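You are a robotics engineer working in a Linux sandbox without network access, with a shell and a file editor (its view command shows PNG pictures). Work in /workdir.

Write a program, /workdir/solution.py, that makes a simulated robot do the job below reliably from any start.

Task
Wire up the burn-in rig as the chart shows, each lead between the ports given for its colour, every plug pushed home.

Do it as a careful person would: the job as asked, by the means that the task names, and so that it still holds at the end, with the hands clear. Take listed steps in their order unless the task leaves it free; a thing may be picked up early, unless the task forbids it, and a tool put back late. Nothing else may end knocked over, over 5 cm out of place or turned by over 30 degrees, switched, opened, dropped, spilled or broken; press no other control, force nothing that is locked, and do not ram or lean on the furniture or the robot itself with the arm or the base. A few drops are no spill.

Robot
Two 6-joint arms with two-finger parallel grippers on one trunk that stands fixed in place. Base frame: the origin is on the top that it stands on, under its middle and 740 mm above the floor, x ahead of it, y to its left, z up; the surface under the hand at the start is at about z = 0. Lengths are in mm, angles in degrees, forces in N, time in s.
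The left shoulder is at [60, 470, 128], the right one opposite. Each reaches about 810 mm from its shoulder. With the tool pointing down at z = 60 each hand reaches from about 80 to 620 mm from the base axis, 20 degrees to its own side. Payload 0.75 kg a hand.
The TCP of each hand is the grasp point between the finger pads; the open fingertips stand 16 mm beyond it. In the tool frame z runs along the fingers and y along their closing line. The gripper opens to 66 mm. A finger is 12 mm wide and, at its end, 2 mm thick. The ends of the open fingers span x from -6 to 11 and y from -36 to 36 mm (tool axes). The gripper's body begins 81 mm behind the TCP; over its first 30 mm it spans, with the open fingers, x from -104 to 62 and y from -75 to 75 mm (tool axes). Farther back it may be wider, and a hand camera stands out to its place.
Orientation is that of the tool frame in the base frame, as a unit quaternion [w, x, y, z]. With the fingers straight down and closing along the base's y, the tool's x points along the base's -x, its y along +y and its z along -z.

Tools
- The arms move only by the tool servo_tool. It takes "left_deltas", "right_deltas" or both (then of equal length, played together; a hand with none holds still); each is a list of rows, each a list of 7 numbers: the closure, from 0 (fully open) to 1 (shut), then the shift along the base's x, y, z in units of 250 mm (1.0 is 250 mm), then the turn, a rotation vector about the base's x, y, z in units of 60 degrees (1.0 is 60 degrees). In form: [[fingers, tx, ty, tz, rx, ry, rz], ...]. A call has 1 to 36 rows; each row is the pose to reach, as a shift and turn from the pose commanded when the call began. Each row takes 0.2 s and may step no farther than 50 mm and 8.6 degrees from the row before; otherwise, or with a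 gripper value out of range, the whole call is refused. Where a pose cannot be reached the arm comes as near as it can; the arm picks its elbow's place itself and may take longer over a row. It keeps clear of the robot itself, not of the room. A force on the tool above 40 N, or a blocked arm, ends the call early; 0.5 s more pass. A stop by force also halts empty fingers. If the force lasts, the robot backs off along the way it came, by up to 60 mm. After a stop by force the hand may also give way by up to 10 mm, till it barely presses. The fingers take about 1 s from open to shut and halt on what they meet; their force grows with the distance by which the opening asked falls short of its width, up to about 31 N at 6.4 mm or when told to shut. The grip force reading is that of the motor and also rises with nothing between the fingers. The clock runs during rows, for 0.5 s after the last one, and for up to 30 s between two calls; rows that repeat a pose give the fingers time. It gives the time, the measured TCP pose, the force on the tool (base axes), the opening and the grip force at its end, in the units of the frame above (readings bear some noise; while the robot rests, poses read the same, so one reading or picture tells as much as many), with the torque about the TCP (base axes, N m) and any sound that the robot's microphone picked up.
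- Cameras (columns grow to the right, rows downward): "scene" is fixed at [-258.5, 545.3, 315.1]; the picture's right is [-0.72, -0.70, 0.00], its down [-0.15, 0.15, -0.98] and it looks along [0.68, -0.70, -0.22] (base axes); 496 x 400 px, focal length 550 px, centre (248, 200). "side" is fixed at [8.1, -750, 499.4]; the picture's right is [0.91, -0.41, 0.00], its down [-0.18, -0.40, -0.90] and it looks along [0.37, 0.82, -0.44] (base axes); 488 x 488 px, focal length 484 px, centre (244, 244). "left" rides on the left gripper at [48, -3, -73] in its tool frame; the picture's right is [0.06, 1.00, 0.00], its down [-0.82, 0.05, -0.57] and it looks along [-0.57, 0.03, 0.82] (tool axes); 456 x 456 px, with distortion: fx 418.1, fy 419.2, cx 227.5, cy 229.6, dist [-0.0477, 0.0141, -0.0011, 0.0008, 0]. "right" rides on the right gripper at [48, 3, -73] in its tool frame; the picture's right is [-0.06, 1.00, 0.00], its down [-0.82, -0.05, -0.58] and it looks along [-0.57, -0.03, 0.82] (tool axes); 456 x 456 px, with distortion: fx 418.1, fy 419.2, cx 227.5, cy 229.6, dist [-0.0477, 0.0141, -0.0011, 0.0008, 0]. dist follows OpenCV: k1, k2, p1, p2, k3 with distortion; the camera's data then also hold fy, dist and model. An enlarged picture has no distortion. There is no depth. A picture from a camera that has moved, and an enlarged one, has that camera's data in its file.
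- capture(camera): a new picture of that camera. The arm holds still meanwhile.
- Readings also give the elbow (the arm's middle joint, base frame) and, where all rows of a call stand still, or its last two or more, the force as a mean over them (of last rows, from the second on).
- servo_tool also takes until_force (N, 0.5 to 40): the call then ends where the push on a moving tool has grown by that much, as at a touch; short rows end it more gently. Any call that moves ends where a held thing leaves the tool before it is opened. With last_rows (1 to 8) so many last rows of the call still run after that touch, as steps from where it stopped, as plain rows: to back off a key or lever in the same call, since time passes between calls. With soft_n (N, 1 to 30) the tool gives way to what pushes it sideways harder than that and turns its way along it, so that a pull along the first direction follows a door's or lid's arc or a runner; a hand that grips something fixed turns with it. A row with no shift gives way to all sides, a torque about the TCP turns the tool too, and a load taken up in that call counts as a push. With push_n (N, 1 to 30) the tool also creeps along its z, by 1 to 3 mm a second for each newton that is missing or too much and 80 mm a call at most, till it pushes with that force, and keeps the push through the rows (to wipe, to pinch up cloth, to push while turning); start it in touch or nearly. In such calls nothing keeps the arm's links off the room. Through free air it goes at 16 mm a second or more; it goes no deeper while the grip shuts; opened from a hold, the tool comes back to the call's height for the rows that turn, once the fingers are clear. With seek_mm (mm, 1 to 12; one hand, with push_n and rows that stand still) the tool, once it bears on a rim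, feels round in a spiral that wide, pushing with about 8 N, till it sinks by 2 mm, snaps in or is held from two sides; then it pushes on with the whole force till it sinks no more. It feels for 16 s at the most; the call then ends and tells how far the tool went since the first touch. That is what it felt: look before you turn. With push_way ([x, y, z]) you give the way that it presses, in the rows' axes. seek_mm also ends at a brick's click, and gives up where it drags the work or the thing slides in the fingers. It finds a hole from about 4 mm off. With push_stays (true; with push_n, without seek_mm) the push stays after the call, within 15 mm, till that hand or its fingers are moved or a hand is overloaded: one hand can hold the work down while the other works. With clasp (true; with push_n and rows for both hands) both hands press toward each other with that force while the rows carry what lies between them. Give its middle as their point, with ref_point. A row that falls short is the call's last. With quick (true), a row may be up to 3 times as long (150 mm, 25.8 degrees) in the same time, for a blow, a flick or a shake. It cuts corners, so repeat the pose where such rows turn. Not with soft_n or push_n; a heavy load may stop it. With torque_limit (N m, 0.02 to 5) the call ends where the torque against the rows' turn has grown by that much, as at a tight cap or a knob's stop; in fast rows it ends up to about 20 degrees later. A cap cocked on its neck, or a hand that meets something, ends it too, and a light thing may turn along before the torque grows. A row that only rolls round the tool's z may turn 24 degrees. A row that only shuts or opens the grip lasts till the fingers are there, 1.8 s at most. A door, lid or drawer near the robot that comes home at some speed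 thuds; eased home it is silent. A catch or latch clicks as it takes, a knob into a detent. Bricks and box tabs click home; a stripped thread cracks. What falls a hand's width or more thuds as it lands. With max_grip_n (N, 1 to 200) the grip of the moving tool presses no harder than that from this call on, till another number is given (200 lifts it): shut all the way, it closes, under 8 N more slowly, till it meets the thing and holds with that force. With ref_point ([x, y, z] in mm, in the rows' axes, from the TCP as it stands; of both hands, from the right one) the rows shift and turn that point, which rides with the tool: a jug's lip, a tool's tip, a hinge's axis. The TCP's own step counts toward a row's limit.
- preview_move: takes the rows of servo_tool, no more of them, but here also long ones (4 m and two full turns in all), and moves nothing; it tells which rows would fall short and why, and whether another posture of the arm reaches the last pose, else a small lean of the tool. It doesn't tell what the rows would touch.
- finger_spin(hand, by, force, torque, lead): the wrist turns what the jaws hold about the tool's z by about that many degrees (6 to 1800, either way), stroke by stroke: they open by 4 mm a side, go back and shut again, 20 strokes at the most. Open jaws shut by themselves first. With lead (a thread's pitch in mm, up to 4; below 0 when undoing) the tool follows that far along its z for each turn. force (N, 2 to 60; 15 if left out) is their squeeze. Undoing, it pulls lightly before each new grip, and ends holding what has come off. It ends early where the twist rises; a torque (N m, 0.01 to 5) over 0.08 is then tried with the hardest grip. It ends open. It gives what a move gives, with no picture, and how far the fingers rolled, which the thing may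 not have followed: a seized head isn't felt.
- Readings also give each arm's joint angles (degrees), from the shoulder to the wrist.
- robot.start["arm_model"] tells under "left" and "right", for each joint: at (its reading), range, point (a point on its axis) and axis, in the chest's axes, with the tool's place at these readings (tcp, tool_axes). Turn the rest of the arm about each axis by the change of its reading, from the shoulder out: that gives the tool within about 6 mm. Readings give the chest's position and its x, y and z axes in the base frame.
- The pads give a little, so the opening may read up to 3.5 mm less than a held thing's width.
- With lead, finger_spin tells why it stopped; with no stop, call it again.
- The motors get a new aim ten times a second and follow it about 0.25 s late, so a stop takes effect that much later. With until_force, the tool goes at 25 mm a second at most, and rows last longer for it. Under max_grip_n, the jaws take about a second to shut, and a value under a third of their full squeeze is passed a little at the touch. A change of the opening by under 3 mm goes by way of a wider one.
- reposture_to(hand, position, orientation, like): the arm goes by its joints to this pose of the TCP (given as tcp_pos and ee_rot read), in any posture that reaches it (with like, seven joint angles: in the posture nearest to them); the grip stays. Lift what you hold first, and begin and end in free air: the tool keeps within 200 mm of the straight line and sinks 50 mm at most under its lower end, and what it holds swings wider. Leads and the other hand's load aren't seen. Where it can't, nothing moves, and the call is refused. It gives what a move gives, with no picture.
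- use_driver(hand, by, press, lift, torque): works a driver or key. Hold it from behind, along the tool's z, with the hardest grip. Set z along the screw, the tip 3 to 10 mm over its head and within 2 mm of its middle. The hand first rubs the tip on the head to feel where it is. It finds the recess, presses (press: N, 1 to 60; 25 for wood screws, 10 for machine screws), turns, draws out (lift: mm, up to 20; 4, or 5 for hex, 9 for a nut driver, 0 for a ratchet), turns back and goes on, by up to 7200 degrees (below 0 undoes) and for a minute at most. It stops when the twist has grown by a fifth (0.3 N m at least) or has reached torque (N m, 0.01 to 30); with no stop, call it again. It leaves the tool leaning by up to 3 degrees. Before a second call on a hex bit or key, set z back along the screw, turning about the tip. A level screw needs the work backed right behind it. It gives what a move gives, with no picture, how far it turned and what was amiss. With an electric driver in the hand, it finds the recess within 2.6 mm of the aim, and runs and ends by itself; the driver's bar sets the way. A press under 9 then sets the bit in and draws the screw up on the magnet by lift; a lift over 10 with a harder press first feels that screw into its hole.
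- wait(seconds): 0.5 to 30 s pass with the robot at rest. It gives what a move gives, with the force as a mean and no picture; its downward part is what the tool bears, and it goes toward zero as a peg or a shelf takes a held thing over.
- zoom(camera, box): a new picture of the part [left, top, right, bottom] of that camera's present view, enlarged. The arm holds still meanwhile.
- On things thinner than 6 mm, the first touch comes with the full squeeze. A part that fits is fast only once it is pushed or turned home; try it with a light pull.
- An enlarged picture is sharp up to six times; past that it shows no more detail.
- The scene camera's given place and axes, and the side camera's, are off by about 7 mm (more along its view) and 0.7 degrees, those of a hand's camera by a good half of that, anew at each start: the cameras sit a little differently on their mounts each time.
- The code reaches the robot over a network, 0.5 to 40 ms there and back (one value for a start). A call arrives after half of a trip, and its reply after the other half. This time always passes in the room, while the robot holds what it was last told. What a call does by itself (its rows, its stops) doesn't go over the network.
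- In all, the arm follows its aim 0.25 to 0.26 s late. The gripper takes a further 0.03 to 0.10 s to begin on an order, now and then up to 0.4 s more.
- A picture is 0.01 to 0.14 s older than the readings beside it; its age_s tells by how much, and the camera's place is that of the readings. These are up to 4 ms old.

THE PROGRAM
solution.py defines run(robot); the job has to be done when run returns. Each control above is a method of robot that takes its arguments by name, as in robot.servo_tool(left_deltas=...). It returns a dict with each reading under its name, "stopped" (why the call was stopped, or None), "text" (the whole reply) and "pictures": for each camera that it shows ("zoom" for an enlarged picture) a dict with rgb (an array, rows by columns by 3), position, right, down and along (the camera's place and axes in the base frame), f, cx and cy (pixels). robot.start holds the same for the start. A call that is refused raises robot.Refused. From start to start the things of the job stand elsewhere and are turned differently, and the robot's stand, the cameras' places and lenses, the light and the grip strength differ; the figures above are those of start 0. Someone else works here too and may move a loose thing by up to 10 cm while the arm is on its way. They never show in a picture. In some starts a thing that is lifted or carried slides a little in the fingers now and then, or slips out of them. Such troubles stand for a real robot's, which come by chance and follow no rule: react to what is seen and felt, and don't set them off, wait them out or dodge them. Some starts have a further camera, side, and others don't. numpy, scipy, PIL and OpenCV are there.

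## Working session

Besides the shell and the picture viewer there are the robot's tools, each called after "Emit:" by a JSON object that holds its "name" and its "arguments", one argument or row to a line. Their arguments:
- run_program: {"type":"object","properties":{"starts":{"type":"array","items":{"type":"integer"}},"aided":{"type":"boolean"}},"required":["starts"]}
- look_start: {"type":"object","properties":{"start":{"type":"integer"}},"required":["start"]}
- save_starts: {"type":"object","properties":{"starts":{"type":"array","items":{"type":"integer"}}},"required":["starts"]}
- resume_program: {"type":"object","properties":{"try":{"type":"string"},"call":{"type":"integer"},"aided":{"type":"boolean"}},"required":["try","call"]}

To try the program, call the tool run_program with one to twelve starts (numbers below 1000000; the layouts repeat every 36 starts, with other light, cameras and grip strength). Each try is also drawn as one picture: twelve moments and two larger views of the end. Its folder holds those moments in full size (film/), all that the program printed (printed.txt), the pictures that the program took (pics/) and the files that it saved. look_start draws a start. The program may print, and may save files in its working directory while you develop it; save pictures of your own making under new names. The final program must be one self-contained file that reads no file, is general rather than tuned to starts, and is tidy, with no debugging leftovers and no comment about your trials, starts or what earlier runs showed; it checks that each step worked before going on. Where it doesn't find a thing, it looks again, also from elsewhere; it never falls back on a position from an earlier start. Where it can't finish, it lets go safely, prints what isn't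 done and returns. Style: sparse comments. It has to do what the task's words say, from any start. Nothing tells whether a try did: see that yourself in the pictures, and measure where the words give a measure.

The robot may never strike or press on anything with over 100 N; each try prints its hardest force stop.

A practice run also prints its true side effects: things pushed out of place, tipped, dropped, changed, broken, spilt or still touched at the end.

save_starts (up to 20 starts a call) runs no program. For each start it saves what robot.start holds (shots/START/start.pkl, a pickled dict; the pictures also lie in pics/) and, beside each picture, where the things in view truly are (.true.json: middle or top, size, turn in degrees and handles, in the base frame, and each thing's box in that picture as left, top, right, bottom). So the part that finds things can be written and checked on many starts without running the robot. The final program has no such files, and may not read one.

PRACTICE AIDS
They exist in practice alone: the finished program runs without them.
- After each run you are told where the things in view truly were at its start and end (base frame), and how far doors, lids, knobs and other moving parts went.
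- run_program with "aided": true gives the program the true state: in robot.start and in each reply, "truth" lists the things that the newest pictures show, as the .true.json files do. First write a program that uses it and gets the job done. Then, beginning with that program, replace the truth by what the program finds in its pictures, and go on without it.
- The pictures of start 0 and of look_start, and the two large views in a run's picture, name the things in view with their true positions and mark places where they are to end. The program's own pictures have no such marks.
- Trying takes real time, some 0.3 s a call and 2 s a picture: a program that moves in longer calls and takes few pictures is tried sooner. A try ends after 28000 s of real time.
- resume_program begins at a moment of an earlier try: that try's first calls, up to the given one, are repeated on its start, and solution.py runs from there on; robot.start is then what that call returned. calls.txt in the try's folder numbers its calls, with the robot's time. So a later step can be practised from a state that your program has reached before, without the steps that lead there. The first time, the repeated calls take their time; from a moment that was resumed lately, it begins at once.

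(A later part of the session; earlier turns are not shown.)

View /workdir/v/a.png

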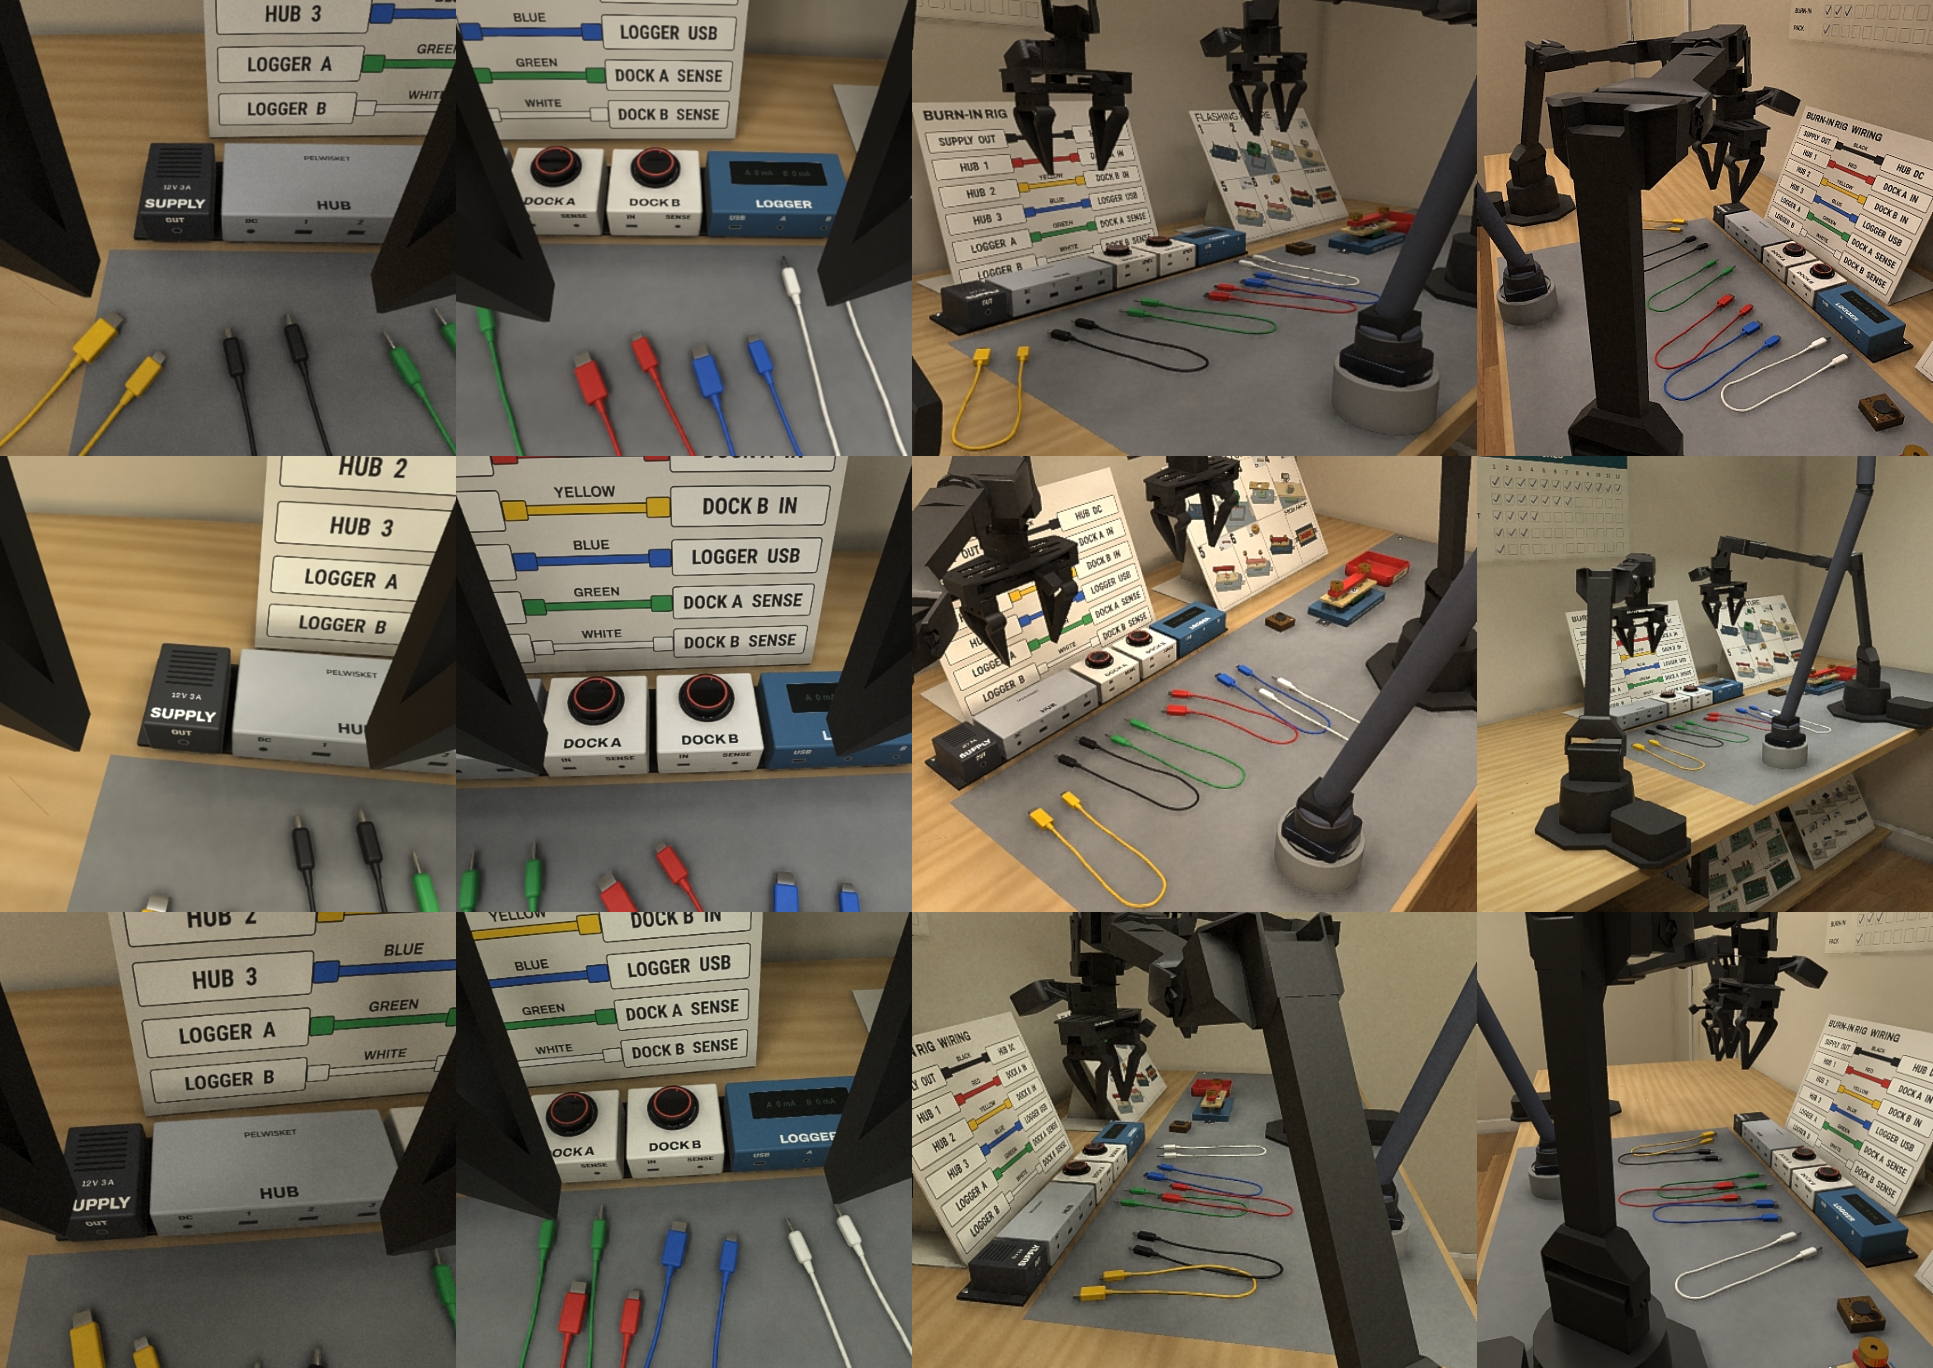

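View /workdir/v/b.png

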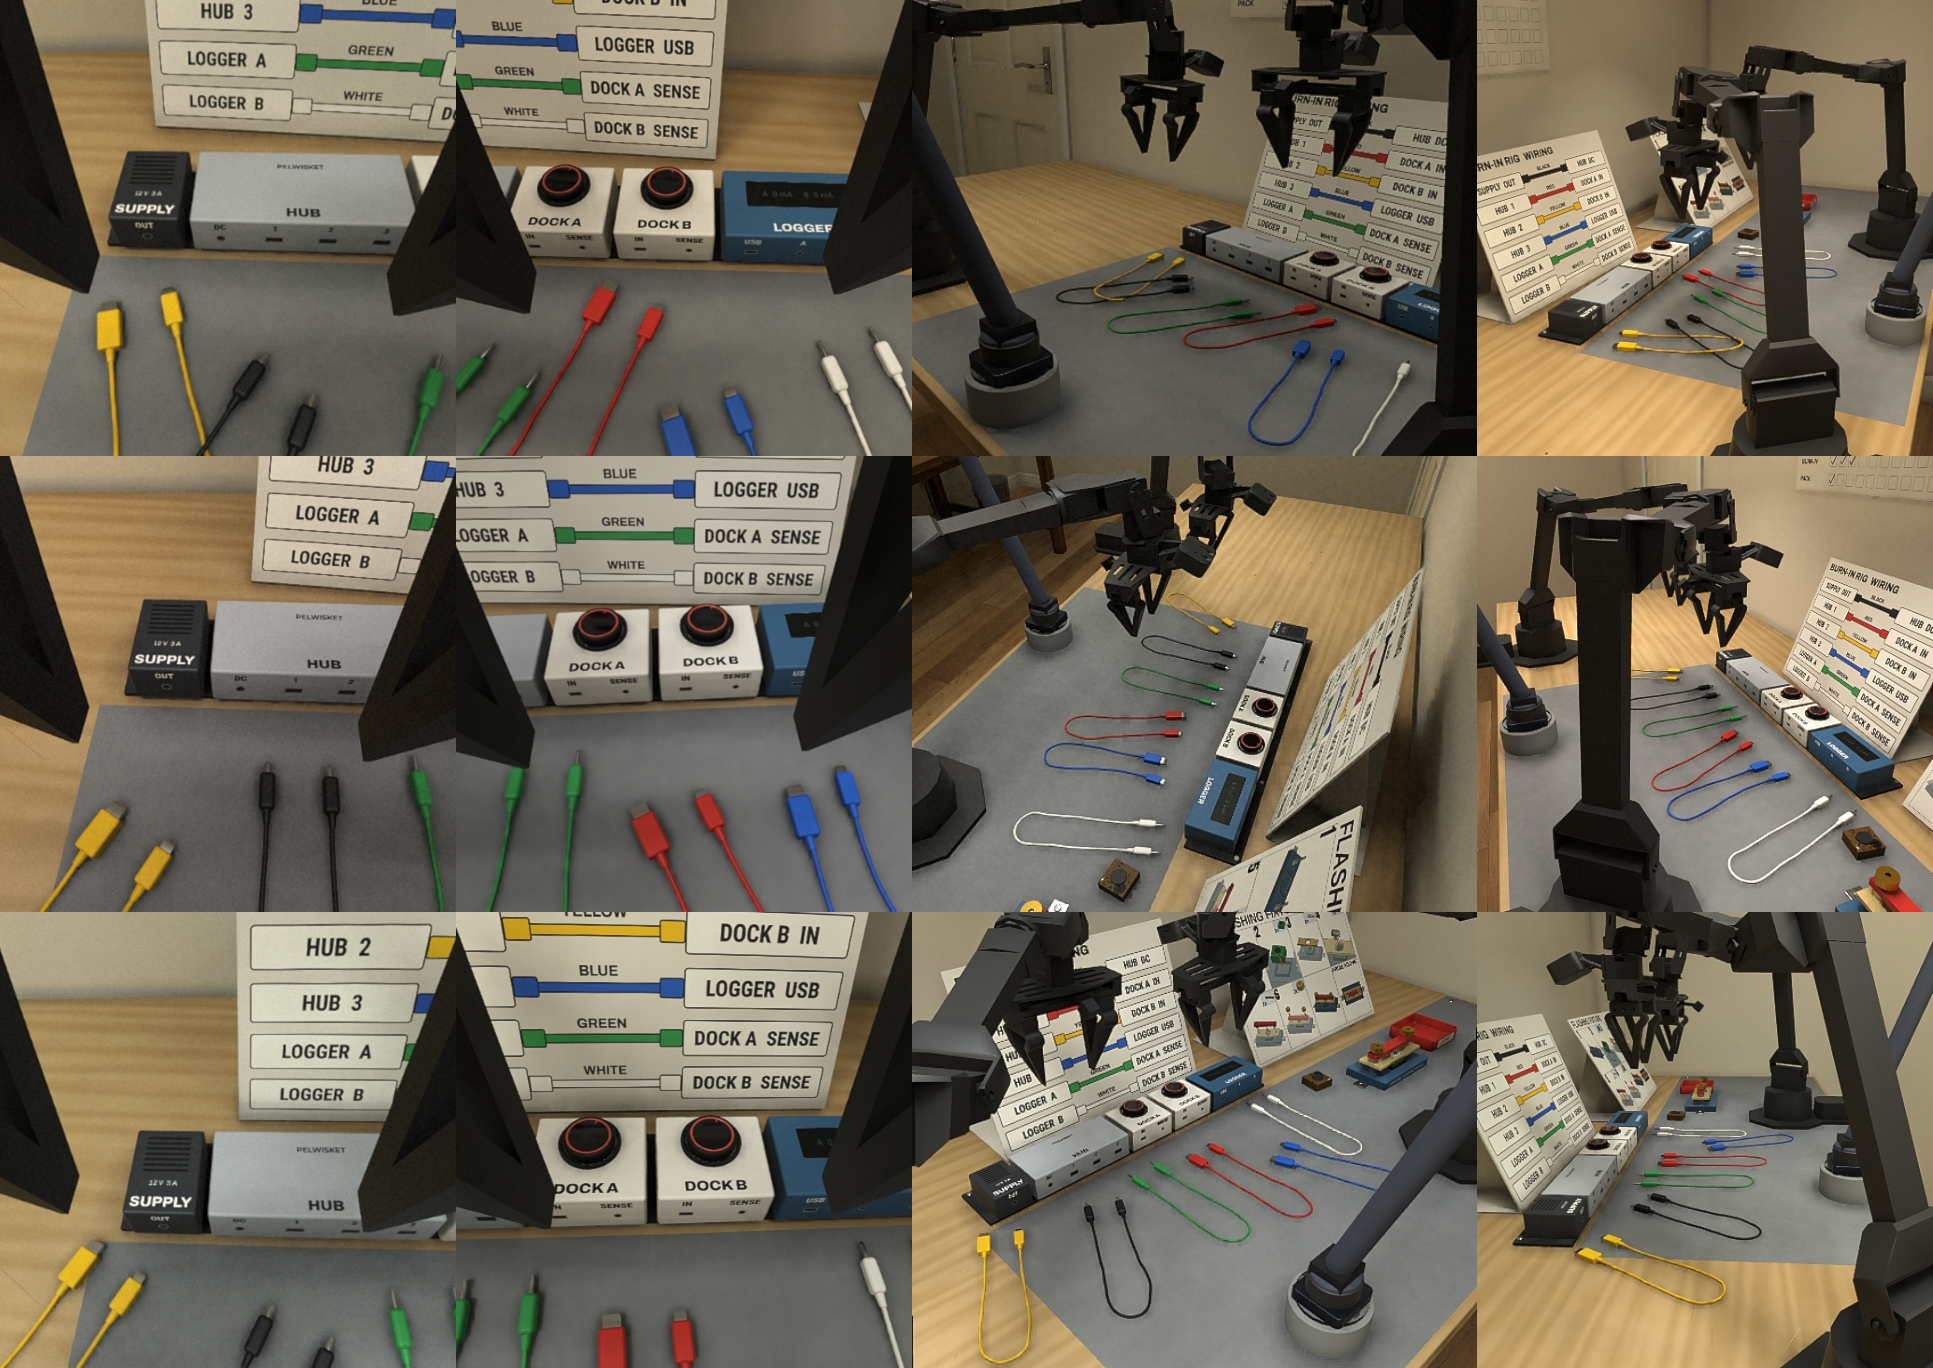

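```bash
cd /workdir; cat > dev/mont2.py <<'E'
import sys,pickle,numpy as np,cv2
def load(s): return pickle.load(open(f'/workdir/shots/{s}/start.pkl','rb'))
T=[]
for s in range(6,36):
    d=load(s);r=[]
    for c in ['left','right']:
        im=d['pictures'][c]['rgb'][::-1,::-1]
        r.append(cv2.resize(np.ascontiguousarray(im),(200,200),interpolation=cv2.INTER_AREA))
    t=np.hstack(r);cv2.putText(t,str(s),(2,16),0,0.6,(255,255,0),2);T.append(t)
cv2.imwrite('v/a.png',np.vstack([np.hstack(T[i:i+5]) for i in range(0,30,5)])[:,:,::-1])
E
python3 dev/mont2.py; python3 -c "
import json,glob
for s in range(36):
    P={}
    for f in glob.glob(f'shots/{s}/pics/*.true.json'):
        for t in json.load(open(f))['things']:
            if 'plug' in t['name']: P[(t['name'][:3],)+tuple(int(v) for v in t['centre'])]=(int(t['yaw']+90),t['tilt'])
            if t['name']=='white lead': P[('w',)+tuple(int(v) for v in max(t['corners']))]=(0,0)
    print(s,' '.join(f'{k[0]}{k[1]},{k[2]},{k[3]}/{v[0]}'+('' if v[1] in(0,90) else f'T{v[1]}') for k,v in sorted(P.items(),key=lambda kv:-kv[0][2])))
"
```

```text
0 yel389,222,5/-35 yel363,184,5/-35 bla379,124,6/14 bla390,79,6/14 gre377,5,5/23 gre395,-38,5/23 red340,-131,5/26 red361,-172,5/26 blu345,-222,5/16 blu358,-266,5/16 w408,-352,5/0
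1 yel299,172,5/-4 yel296,126,5/-4 bla361,80,6/10 bla370,35,6/10 gre342,1,5/8 gre348,-44,5/8 red324,-108,5/33 red350,-146,5/33 blu319,-229,5/-9 w219,-235,5/0 blu313,-274,5/-9
2 yel353,179,5/16 yel338,139,5/20 bla316,75,6/-15 bla321,36,6/-12 gre379,-63,5/-3 red311,-93,5/-9 gre376,-109,5/-3 red305,-138,5/-9 blu357,-176,5/-14 blu347,-220,5/-14 w339,-330,5/0
3 yel401,241,5/14 yel419,197,5/19 bla369,133,6/-32T87 bla341,99,6/-23T88 gre371,11,5/-27 gre350,-31,5/-27 red428,-79,5/-21 red413,-122,5/-21 blu328,-146,5/21 blu346,-188,5/21 w366,-313,5/0
4 yel362,204,5/-29 yel341,163,5/-29 bla398,89,6/-2 bla397,43,6/-2 gre407,-24,5/0 gre407,-70,5/0 red361,-127,5/25 red374,-170,5/22 blu368,-238,5/6 blu386,-277,5/1 w402,-408,5/0
5 yel395,234,5/-28 yel374,193,5/-28 bla352,94,6/-26 bla332,52,6/-26 gre362,-4,5/3 gre364,-50,5/3 red336,-107,5/3 red339,-153,5/3 blu241,-206,5/22 blu259,-249,5/22 w354,-343,5/0
6 yel345,176,5/17 yel360,133,5/11 bla369,64,6/-3 bla353,24,6/-12 gre411,-72,5/18 gre425,-116,5/18 red358,-117,5/11 red366,-163,5/9 blu427,-164,5/6 blu432,-210,5/6 w351,-273,5/0
7 bla406,88,6/1 yel331,76,5/7 bla407,42,6/1 yel337,30,5/7 gre409,-62,5/4 gre412,-108,5/4 red346,-192,5/3 red348,-238,5/3 blu432,-292,5/0 blu433,-338,5/0 w406,-447,5/0
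8 yel351,155,5/26 yel382,135,5/26 bla420,72,6/6 bla423,27,6/4 gre405,-56,5/9 red354,-102,5/5 gre412,-102,5/9 red359,-148,5/3 blu293,-191,5/-26T88 blu278,-236,5/-27 w324,-272,5/0
9 yel380,271,5/6 yel385,225,5/6 bla410,175,6/-7 bla404,130,6/-7 gre322,115,5/6 gre327,69,5/6 red363,-51,5/35 red390,-88,5/34 blu312,-139,5/-9 blu306,-184,5/-9 w325,-252,5/0
10 yel437,233,5/-3 yel435,187,5/-3 bla410,101,6/-10 bla402,56,6/-10 gre345,9,5/-22 gre328,-33,5/-22 red368,-101,5/9 red375,-147,5/10T88 blu431,-191,5/-8 blu421,-235,5/-14 w348,-325,5/0
11 yel373,217,5/-22 yel356,174,5/-22 bla429,78,6/5 bla433,32,6/5 gre418,-9,5/18 gre433,-53,5/17 red346,-144,5/-29T88 red334,-175,5/-30 blu395,-180,5/9 blu403,-225,5/9 w398,-325,5/0
12 yel430,178,5/-26 yel410,136,5/-26 bla421,77,6/-8 bla415,31,6/-8 gre336,-18,5/24 gre354,-60,5/20 red408,-130,5/-2 red405,-176,5/-7 blu322,-189,5/15 blu331,-232,5/13T87 w316,-270,5/0
13 yel377,208,5/38 yel407,173,5/38 bla345,66,6/32 bla369,27,6/32 gre364,-37,5/10 gre381,-76,5/8 red331,-111,5/4 red335,-157,5/4 blu354,-231,5/-1 blu354,-277,5/-1 w294,-307,5/0
14 yel406,253,5/-25 yel387,211,5/-25 bla429,130,6/-9 bla422,84,6/-9 gre429,-7,5/-14 red296,-30,5/5 gre417,-52,5/-14 red301,-76,5/5 blu417,-144,5/1 blu419,-190,5/1 w387,-285,5/0
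15 yel353,223,5/-18 yel340,179,5/-18 bla367,127,6/14 bla378,82,6/14 gre396,37,5/7 gre401,-9,5/7 red435,-63,5/-3 red433,-109,5/-4 blu326,-138,5/22 blu342,-180,5/17 w336,-275,5/0
16 bla429,207,6/2 yel351,168,5/-14 bla431,161,6/2 yel341,123,5/-14 gre418,84,5/-32 gre394,45,5/-32T88 red344,-128,5/7 red351,-174,5/7 blu355,-230,5/5 blu359,-276,5/5 w393,-282,5/0
17 yel426,236,5/-1 yel426,190,5/-1 bla411,147,6/3 bla413,101,6/3 gre388,-9,5/-19 gre373,-52,5/-19 red389,-93,5/-18 red375,-137,5/-18 blu385,-217,5/-26 blu365,-259,5/-26 w382,-365,5/0
18 yel307,154,5/-22 yel290,111,5/-22 bla327,43,6/-20 bla312,0,6/-20 gre345,-60,5/16 gre358,-104,5/16 red288,-155,5/17T88 red308,-197,5/22T88 blu378,-261,5/-28 w232,-282,6/0 blu357,-302,5/-26
19 yel348,254,5/6 bla409,241,6/2 yel354,209,5/5 bla407,195,6/6 gre411,127,5/-11 gre402,82,5/-11 red376,-62,5/-20 red360,-103,5/-29 blu421,-116,5/-27 blu362,-145,5/-28 w374,-197,5/0
20 yel370,221,5/18 yel385,178,5/18 bla373,108,6/-4 bla371,62,6/-10 gre357,-12,5/-4 gre354,-58,5/-4 red369,-95,5/20 red383,-139,5/22 blu343,-211,5/-18 blu329,-253,5/-22 w373,-310,5/0
21 yel369,277,5/-12 yel360,232,5/-12 bla355,130,6/-17 bla342,86,6/-17 gre431,28,5/-15 gre419,-16,5/-15 red413,-63,5/11 red422,-108,5/11 blu357,-132,5/-3 blu355,-178,5/-3 w346,-326,5/0
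22 yel356,261,5/-22 yel340,218,5/-22 bla388,134,6/24 bla405,91,6/20 gre380,32,5/-5 gre372,-12,5/-3 red391,-68,5/-19 red380,-112,5/-22 blu347,-172,5/-2 blu347,-218,5/-2 w343,-264,5/0
23 yel415,220,5/-11 yel408,175,5/-11 bla406,118,6/-17 bla392,74,6/-17 gre387,10,5/18 gre400,-34,5/17 red346,-97,5/-5 red350,-135,5/-5 blu346,-229,5/-20 blu330,-272,5/-20 w398,-288,5/0
24 bla395,140,6/-3 yel302,115,5/-12 bla388,96,6/-7 gre410,62,5/-5 yel313,58,5/-20T87 gre422,13,5/-12 red385,-55,5/-13 red375,-100,5/-13 blu397,-174,5/8 blu402,-220,5/9 w299,-309,5/0
25 yel380,170,5/-9 yel374,124,5/-9 bla356,67,6/21 bla363,17,6/31T88 gre399,-30,5/-7 gre390,-75,5/-15 red406,-114,5/9 red413,-159,5/6 blu395,-219,5/-29T88 blu372,-257,5/-22 w382,-394,5/0
26 yel410,178,5/8 yel417,132,5/8 bla357,77,6/6 bla353,49,6/9T88 gre421,-7,5/-12 gre409,-51,5/-14 red389,-88,5/5 red394,-134,5/5 blu380,-231,5/7 blu387,-276,5/7 w362,-346,5/0
27 yel351,172,5/6 bla428,131,6/-6 yel349,127,5/6 bla422,85,6/-4 gre397,-14,5/-32 gre373,-53,5/-32 red386,-104,5/-7 red380,-149,5/-8 blu387,-227,5/-17 blu374,-271,5/-17 w401,-327,5/0
28 yel292,182,5/18 yel308,139,5/18 bla366,91,6/-38 bla338,55,6/-38 gre291,-6,5/20 gre301,-42,5/23T88 red373,-89,5/-1 red367,-133,5/-6 blu302,-183,5/6 blu308,-229,5/6 w223,-294,5/0
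29 yel416,169,5/14 yel423,123,5/15 bla396,51,6/-27 bla352,9,6/-37 gre415,-78,5/-19 gre401,-122,5/-19 red350,-168,5/4 red354,-216,5/5T87 blu420,-252,5/-17 blu407,-296,5/-17 w275,-344,5/0
30 yel353,217,5/20 yel359,183,5/31T88 gre418,162,5/7 bla366,125,6/0 gre434,121,5/7 bla366,76,6/-1 red381,-45,5/-7 red376,-91,5/-7 blu398,-167,5/-22 blu381,-210,5/-22 w357,-241,5/0
31 yel329,116,5/-14 yel318,71,5/-14 bla379,66,6/21 bla395,23,6/16 gre405,-43,5/-11 gre411,-90,5/-4 red343,-151,5/3 red346,-197,5/3 blu403,-222,5/6 blu409,-267,5/5 w381,-355,5/0
32 yel432,166,5/2 yel432,120,5/1 bla401,73,6/-12 bla390,28,6/-16 gre366,-15,5/-2 gre365,-61,5/-2 red413,-114,5/-9 red407,-159,5/-9 blu303,-192,5/-17 blu290,-236,5/-17 w262,-277,5/0
33 yel382,276,5/23 yel384,240,5/33T87 bla431,169,6/-29 bla408,130,6/-29 gre398,56,5/13 gre409,11,5/13 red333,-43,5/12 red343,-88,5/12 blu281,-144,5/8 blu288,-189,5/8 w383,-249,5/0
34 bla386,17,6/0 yel293,10,5/7 bla386,-29,6/0 yel300,-35,5/7 gre415,-114,5/0 red341,-160,5/0 gre414,-160,5/0 red338,-204,5/-6 blu331,-243,5/-11 blu343,-291,5/-14 w411,-418,5/0
35 yel356,248,5/26T89 yel367,189,5/16T87 bla426,144,6/-16 bla415,100,6/-18 gre401,57,5/34 gre426,19,5/34 red332,-34,5/6 red338,-80,5/6 blu278,-154,5/28 blu299,-195,5/22 w364,-286,5/0
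```

View /workdir/v/a.png

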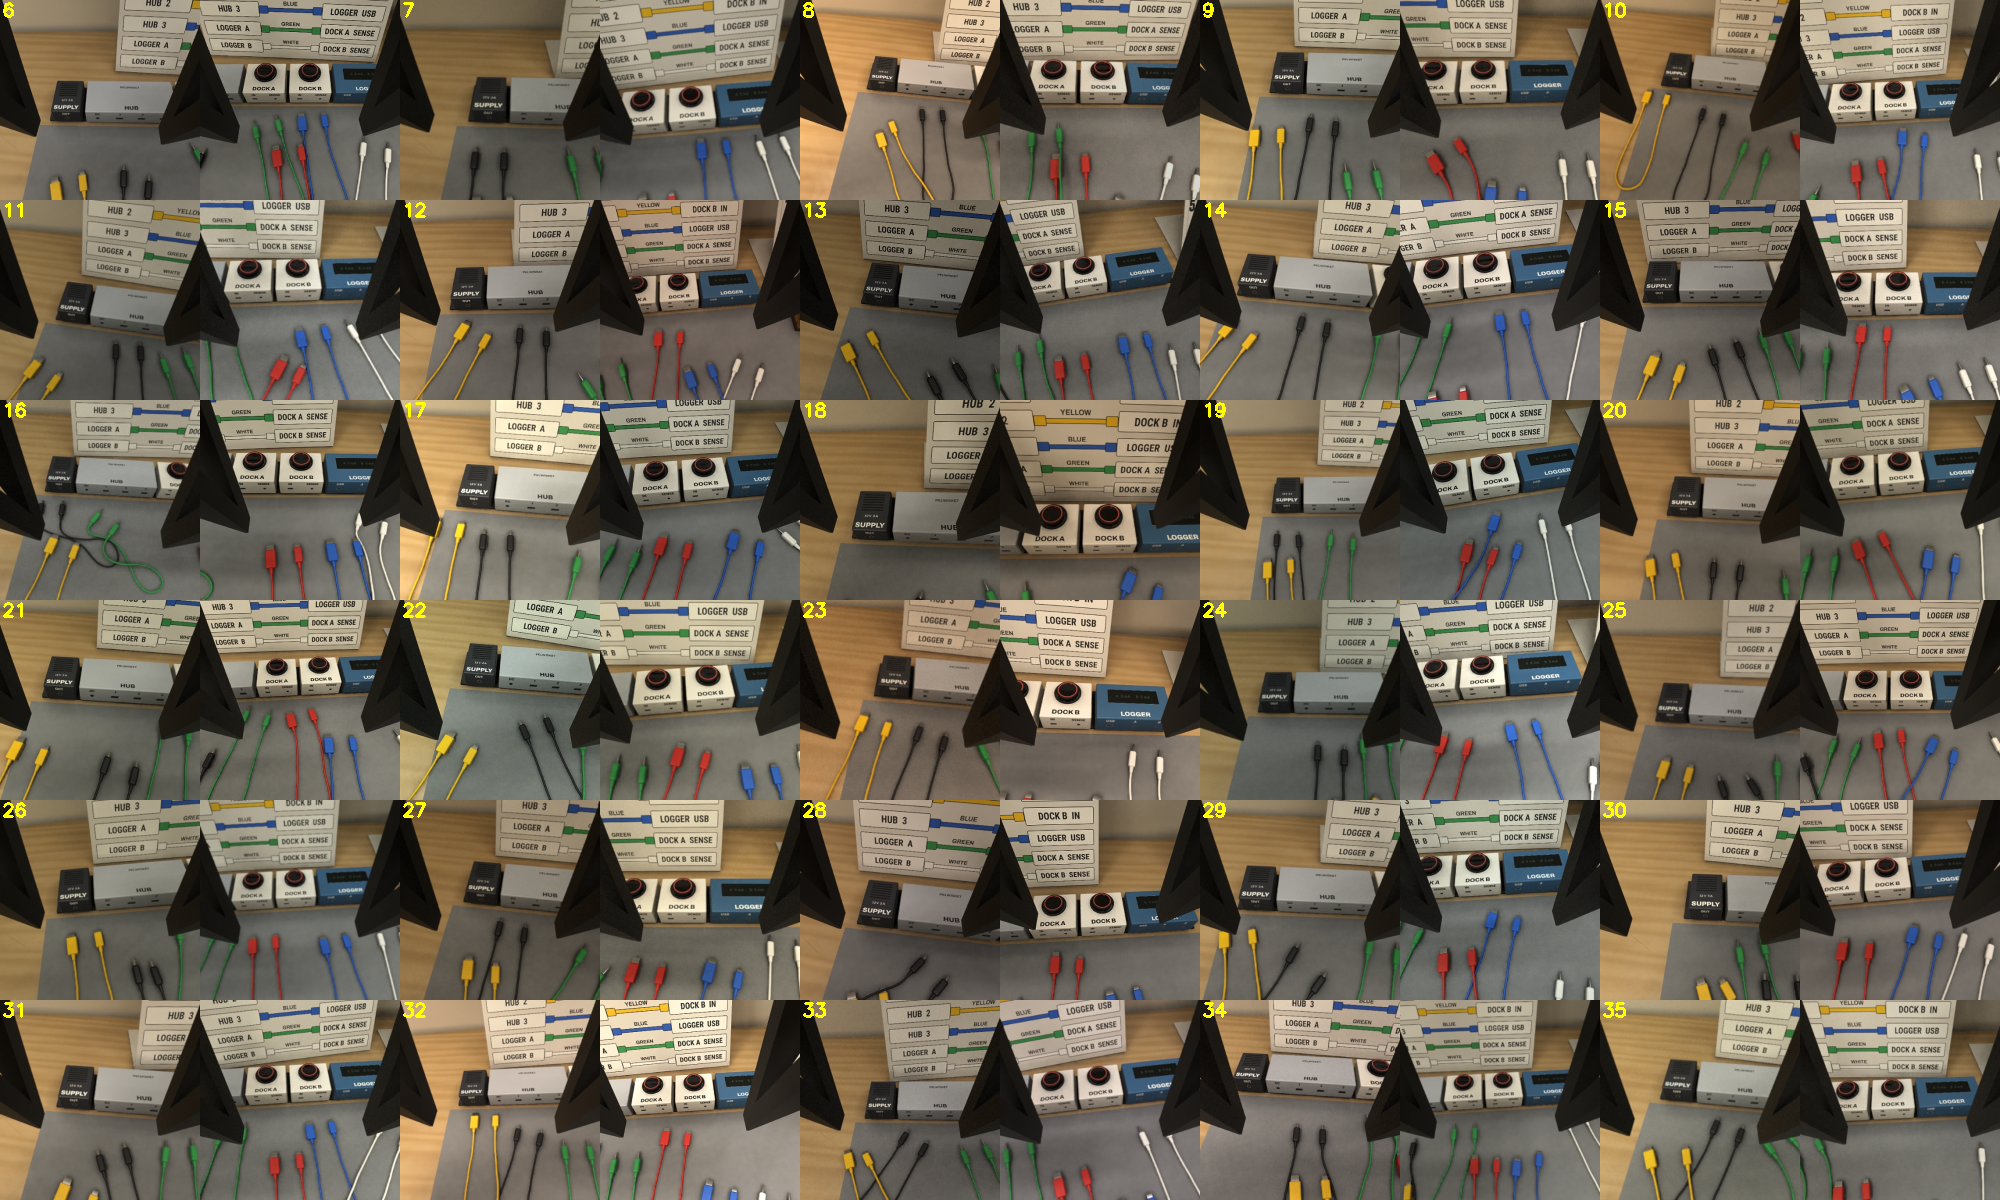

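```bash
cd /workdir; cat > solution.py <<'E'
import time, os, pickle
import numpy as np
from scipy.spatial.transform import Rotation as Rot

DOWN = np.diag([-1.0, 1.0, -1.0])
def rot(v): return Rot.from_rotvec(np.radians(v)).as_matrix()

class Arm:
    def __init__(s, robot, name):
        s.robot, s.name, s.grip = robot, name, 0.0
        s.read(robot.start); s.cp, s.cR = s.p.copy(), s.R.copy()
    def read(s, r):
        q = r[s.name + '_ee_rot']
        s.p = np.array(r[s.name + '_tcp_pos'], float); s.R = Rot.from_quat([*q[1:], q[0]]).as_matrix(); s.last = r
    def go(s, p, R, grip=None, speed=150, hold=0, **kw):
        if grip is not None: s.grip = grip
        d = np.array(p, float) - s.cp; w = np.degrees(Rot.from_matrix(R @ s.cR.T).as_rotvec())
        n = int(max(1, np.ceil(np.linalg.norm(d) / (speed * .2)), np.ceil(np.linalg.norm(w) / 7)))
        rows = [[s.grip, *(d * min(i / n, 1) / 250), *(w * min(i / n, 1) / 60)] for i in range(1, n + 1 + hold)]
        t = time.time()
        r = s.robot.servo_tool(**{s.name + '_deltas': [[float(v) for v in x] for x in rows]}, **kw)
        s.cp, s.cR = np.array(p, float), R; s.read(r)
        print(s.name, 'rows', len(rows), 'real %.1f' % (time.time() - t), 'clock', r['clock'], 'err', (s.p - s.cp).round(1), np.degrees(Rot.from_matrix(s.R @ R.T).as_rotvec()).round(2), r[s.name + '_ft_force'], r['stopped'], list(r['pictures']))
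        return r

def run(robot):
    print(os.getcwd(), os.listdir('.'))
    log = []
    L, R = Arm(robot, 'left'), Arm(robot, 'right')
    def cap(a):
        t = time.time(); r = robot.capture(camera=a.name); log.append(r); print('cap', time.time() - t)
        return r
    r = R.go([300, -350, 230], DOWN); print(r['text']); print(r.keys())
    L.go([380, 100, 120], DOWN); r = cap(L); print(r['text']); print([t['name'] for t in r.get('truth', [])])
    T = rot([0, -20, 0]) @ DOWN
    for y in (130, 50, -30, -110):
        L.go([410, y, 60], T); cap(L)
    t = time.time(); r = robot.zoom(camera='left', box=[114, 114, 342, 342]); log.append(r); print('zoom', time.time() - t, r['text'], {k: (v.shape if k == 'rgb' else v) for k, v in r['pictures']['zoom'].items()})
    r = robot.zoom(camera='left', box=[0, 0, 456, 456]); log.append(r); print({k: (v.shape if k == 'rgb' else v) for k, v in r['pictures']['zoom'].items()})
    r = robot.zoom(camera='left', box=[0, 150, 456, 300]); log.append(r); print({k: (v.shape if k == 'rgb' else v) for k, v in r['pictures']['zoom'].items()})
    L.go([380, 0, 150], DOWN)
    L.go([300, 300, 200], DOWN)
    R.go([380, -200, 120], DOWN); cap(R)
    for y in (-280, -200):
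        R.go([410, y, 60], T); cap(R)
    pickle.dump(log, open('log.pkl', 'wb'))
E
```

```text
(no output)
```

Emit:
{"name": "run_program", "arguments": {
  "starts": [0],
  "aided": true
}}

```text
start 0: the program ran to its end; ended at 16 s after 22 calls; force stops 0; side effects: none; picture: runs/003_start0/film.png
truly, at the start (base frame, mm): black lead middle [270.0, 74.0, 2.0]; black plug middle [379.0, 124.0, 6.0], turned -76.0 degrees; black plug middle [390.0, 79.0, 6.0], turned -76.0 degrees; red lead middle [244.0, -205.0, 2.0]; red plug middle [340.0, -131.0, 5.0], turned -64.0 degrees; red plug middle [361.0, -172.0, 5.0], turned -64.0 degrees; yellow lead middle [280.0, 270.0, 2.0]; yellow plug middle [389.0, 222.0, 5.0], turned -125.0 degrees; yellow plug middle [363.0, 184.0, 5.0], turned -125.0 degrees; blue lead middle [238.0, -278.0, 2.0]; blue plug middle [345.0, -222.0, 5.0], turned -74.0 degrees; blue plug middle [358.0, -266.0, 5.0], turned -74.0 degrees; green lead middle [276.0, -64.0, 2.0]; green plug middle [377.0, 5.0, 5.0], turned -67.0 degrees; green plug middle [395.0, -38.0, 5.0], turned -67.0 degrees; white lead middle [311.0, -340.0, 2.0]
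truly, at the end (base frame, mm): black lead middle [270.0, 74.0, 2.0]; black plug middle [379.0, 124.0, 6.0], turned -76.0 degrees; black plug middle [390.0, 79.0, 6.0], turned -76.0 degrees; red lead middle [244.0, -205.0, 2.0]; red plug middle [340.0, -131.0, 5.0], turned -64.0 degrees; red plug middle [361.0, -172.0, 5.0], turned -64.0 degrees; yellow lead middle [280.0, 270.0, 2.0]; yellow plug middle [389.0, 222.0, 5.0], turned -125.0 degrees; yellow plug middle [363.0, 184.0, 5.0], turned -125.0 degrees; blue lead middle [238.0, -278.0, 2.0]; blue plug middle [345.0, -222.0, 5.0], turned -74.0 degrees; blue plug middle [358.0, -266.0, 5.0], turned -74.0 degrees; green lead middle [276.0, -64.0, 2.0]; green plug middle [377.0, 5.0, 5.0], turned -67.0 degrees; green plug middle [395.0, -38.0, 5.0], turned -67.0 degrees; white lead middle [311.0, -340.0, 2.0]
 'left_joint angles', 'left_elbow', 'right_tcp_pos', 'right_ee_rot', 'right_ft_force', 'right_ft_torque', 'right_finger_gap', 'right_grip_force', 'right_joint angles', 'right_elbow', "right joints allow a turn about the tool's z of", 'chest position', 'chest axes', 'truth', 'pictures'])
left rows 5 real 1.4 clock 3.3 err [-3.1  0.4  7.8] [-0.69 -0.69 -0.23] [0.3, -0.7, 1.4] None []
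cap 0.9279930591583252
taken
['black lead', 'black plug', 'black plug', 'red lead', 'red plug', 'red plug', 'yellow lead', 'yellow plug', 'yellow plug', 'blue lead', 'blue plug', 'blue plug', 'green lead', 'green plug', 'green plug', 'white lead']
left rows 3 real 0.9 clock 4.4 err [ -2.    3.3 -10.2] [0.81 1.36 0.03] [3.3, -3.7, -0.8] None []
cap 0.7594659328460693
left rows 3 real 1.1 clock 5.5 err [-2.2  5.4  0.9] [-0.15 -0.04 -0.49] [-2.8, 4.1, -1.2] None []
cap 0.9968607425689697
left rows 3 real 1.1 clock 6.6 err [-2.   5.  -0.9] [-0.07 -0.04 -0.25] [-5.0, 5.5, -2.1] None []
cap 0.9317717552185059
left rows 3 real 1.2 clock 7.6 err [-0.9 56.5 -1. ] [-0.09 -0.04 -0.13] [-2.2, 2.6, 0.1] None []
cap 0.8559486865997314
zoom 0.6045429706573486 1.99 times; it has an f, cx and cy of its own {'position': array([339.3, -55.9, 111.2]), 'right': array([-0.0541,  0.9983, -0.0217]), 'down': array([0.5689, 0.0487, 0.821 ]), 'along': array([ 0.8206,  0.0321, -0.5706]), 'f': 830.3, 'cx': 227.1, 'cy': 230.8, 'age_s': 0.042, 'rgb': (456, 456, 3)}
{'position': array([339.3, -55.9, 111.2]), 'right': array([-0.0541,  0.9983, -0.0218]), 'down': array([0.5689, 0.0488, 0.821 ]), 'along': array([ 0.8207,  0.032 , -0.5706]), 'f': 407.5, 'cx': 227.8, 'cy': 228.9, 'age_s': 0.019, 'rgb': (456, 456, 3)}
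{'position': array([339.3, -55.9, 111.3]), 'right': array([-0.0541,  0.9983, -0.0218]), 'down': array([0.5689, 0.0488, 0.821 ]), 'along': array([ 0.8207,  0.032 , -0.5705]), 'f': 411.9, 'cx': 227.7, 'cy': 231.7, 'age_s': 0.029, 'rgb': (456, 456, 3)}
left rows 5 real 1.7 clock 9.3 err [ -0.1  49.3 -15.2] [0.8  0.46 0.11] [4.2, -5.3, 0.6] None []
left rows 11 real 2.6 clock 12.0 err [ 1.7 50.3  3.4] [-0.57  0.23  0.  ] [2.3, -1.4, 1.4] None []
right rows 7 real 2.2 clock 13.9 err [-4.9 -5.9  2.9] [ 0.    0.34 -0.11] [-2.5, -1.8, 0.1] None []
cap 0.9884324073791504
right rows 4 real 1.4 clock 15.2 err [-4.1 -0.4 -6.2] [-0.17  1.47  0.32] [2.9, 2.0, -1.1] None []
cap 0.893195390701294
right rows 3 real 1.4 clock 16.4 err [-3.9 -4.6  0.5] [ 0.52 -0.04  0.33] [-1.3, -2.6, -0.2] None []
cap 0.9253501892089844
```

```bash
cd /workdir/runs/003_start0; ls . pics film; head -c 3000 printed.txt; cat calls.txt | cut -c1-200; python3 -c "
import pickle
L=pickle.load(open('log.pkl','rb'))
print(L[3].keys())
"
cat > /workdir/dev/m.py <<'E'
import sys,cv2,numpy as np
# montage: m.py out cols size files...
out,cols,size=sys.argv[1],int(sys.argv[2]),int(sys.argv[3])
T=[]
for f in sys.argv[4:]:
    im=cv2.imread(f)
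    if '/pics/' in f and not('scene' in f or 'side' in f): im=im[::-1,::-1]
    im=cv2.resize(np.ascontiguousarray(im),(size,size),interpolation=cv2.INTER_AREA if size<im.shape[0] else cv2.INTER_CUBIC)
    cv2.putText(im,f.split('/')[-1][:-4],(2,12),0,0.45,(0,255,255),1);T.append(im)
while len(T)%cols: T.append(T[0]*0)
cv2.imwrite(out,np.vstack([np.hstack(T[i:i+cols]) for i in range(0,len(T),cols)]))
E
python3 /workdir/dev/m.py /workdir/v/a.png 4 456 $PWD/pics/*.png
```

```text
.:
calls.txt
film
film.png
log.pkl
pics
printed.txt
solution.py

film:
00_0s.png
01_0s.png
02_6s.png
03_6s.png
04_6s.png
05_6s.png
06_12s.png
07_12s.png
08_12s.png
09_12s.png
10_16s.png
11_16s.png

pics:
000_left.json
000_left.png
000_right.json
000_right.png
000_scene.json
000_scene.png
000_side.json
000_side.png
003_left.json
003_left.png
005_left.json
005_left.png
008_left.json
008_left.png
010_left.json
010_left.png
012_left.json
012_left.png
013_zoom.json
013_zoom.png
014_zoom.json
014_zoom.png
015_zoom.json
015_zoom.png
020_right.json
020_right.png
022_right.json
022_right.png
024_right.json
024_right.png
/workdir/runs/003_start0 ['.link', 'solution.py', 'printed.txt', 'pics']
right rows 6 real 1.8 clock 1.8 err [0.1 2.1 1.1] [-0.23  0.69  0.  ] [2.7, 1.5, 1.2] None []
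clock: 1.8
left_tcp_pos: [334.8, 117.2, 229.5]
left_ee_rot: [-0.004, 0.0, 1.0, 0.005]
left_ft_force: [1.0, -1.6, 1.4]
left_ft_torque: [0.04, 0.06, -0.03]
left_finger_gap: 66.0
left_grip_force: 0.1
left_joint angles: [52.1, 18.5, 0.0, 64.7, 0.0, 97.5, 52.1]
left_elbow: [153.0, 349.9, 394.0]
right_tcp_pos: [300.1, -347.9, 231.1]
right_ee_rot: [-0.006, 0.0, 1.0, -0.002]
right_ft_force: [2.7, 1.5, 1.2]
right_ft_torque: [-0.09, 0.08, -0.02]
right_finger_gap: 66.0
right_grip_force: 0.0
right_joint angles: [26.8, -16.5, 0.0, 106.9, 0.2, 90.4, 26.8]
right_elbow: [34.9, -483.0, 433.0]
right joints allow a turn about the tool's z of: [140.0, -200.0]
chest position: [-0.0, 0.0, 127.8]
chest axes: [[1.0, 0.0, 0.0], [0.0, 1.0, 0.0], [0.0, 0.0, 1.0]]
dict_keys(['stopped', 'text', 'clock', 'left_tcp_pos', 'left_ee_rot', 'left_ft_force', 'left_ft_torque', 'left_finger_gap', 'left_grip_force', 'left_joint angles', 'left_elbow', 'right_tcp_pos', 'right_ee_rot', 'right_ft_force', 'right_ft_torque', 'right_finger_gap', 'right_grip_force', 'right_joint angles', 'right_elbow', "right joints allow a turn about the tool's z of", 'chest position', 'chest axes', 'truth', 'pictures'])
left rows 5 real 1.4 clock 3.3 err [-3.1  0.4  7.8] [-0.69 -0.69 -0.23] [0.3, -0.7, 1.4] None []
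cap 0.9279930591583252
taken
['black lead', 'black plug', 'black plug', 'red lead', 'red plug', 'red plug', 'yellow lead', 'yellow plug', 'yellow plug', 'blue lead', 'blue plug', 'blue plug', 'green lead', 'green plug', 'green plug', 'white lead']
left rows 3 real 0.9 clock 4.4 err [ -2.    3.3 -10.2] [0.81 1.36 0.03] [3.3, -3.7, -0.8] None []
cap 0.7594659328460693
left rows 3 real 1.1 clock 5.5 err [-2.2  5.4  0.9] [-0.15 -0.04 -0.49] [-2.8, 4.1, -1.2] None []
cap 0.9968607425689697
left rows 3 real 1.1 clock 6.6 err [-2.   5.  -0.9] [-0.07 -0.04 -0.25] [-5.0, 5.5, -2.1] None []
cap 0.9317717552185059
left rows 3 real 1.2 clock 7.6 err [-0.9 56.5 -1. ] [-0.09 -0.04 -0.13] [-2.2, 2.6, 0.1] None []
cap 0.8559486865997314
zoom 0.6045429706573486 1.99 times; it has an f, cx and cy of its own {'position': array([339.3, -55.9, 111.2]), 'right': array([-0.0541,  0.9983, -0.0217]), 'down': array([0.5689, 0.0487, 0.821 ]), 'along': array([ 0.8206,  0.0321, -0.5706]), 'f': 830.3, 'cx': 227.1, 'cy': 230.8, 'age_s': 0.042, 'rgb': (456, 456, 3)}
{'position': array([339.3, -55.9, 111.2]), 'right': array([-0.0541,  0.9983, -0.0218]), 'down': array([0.5689, 0.0488, 0.821 ]), 'along': array([ 0.8207,  0.032 , -0.5706]), 'f': 407.5, 'cx': 227.8, 'cy': 228.9, 'age_s': 0.019, 'rgb': (456, 456, 3)}
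{'position': array([339.3, -55.9, 111.3]), 'right': array([-0.0541,  0.9983, -0.0218]), 'down': array([0.5689, 0.0488, 0.821 ]), 'along': array([ 0.8207,  0.032 , -0.5705]), 'f': 411.9, 'cx': 227.7, 'cy': 231.7, 'age_s': 0.029, 'rgb': (456, 456, 3)}
left row1 1.8 s servo_tool
2 3.3 s servo_tool
3 3.3 s capture
4 4.4 s servo_tool
5 4.4 s capture
6 5.5 s servo_tool
7 5.5 s capture
8 6.6 s servo_tool
9 6.6 s capture
10 7.6 s servo_tool
11 7.6 s capture
12 7.6 s zoom
13 7.6 s zoom
14 7.7 s zoom
15 9.3 s servo_tool
16 12.0 s servo_tool
17 13.9 s servo_tool
18 13.9 s capture
19 15.2 s servo_tool
20 15.2 s capture
21 16.4 s servo_tool
22 16.4 s capture
dict_keys(['stopped', 'text', 'taken', 'truth', 'pictures'])
```

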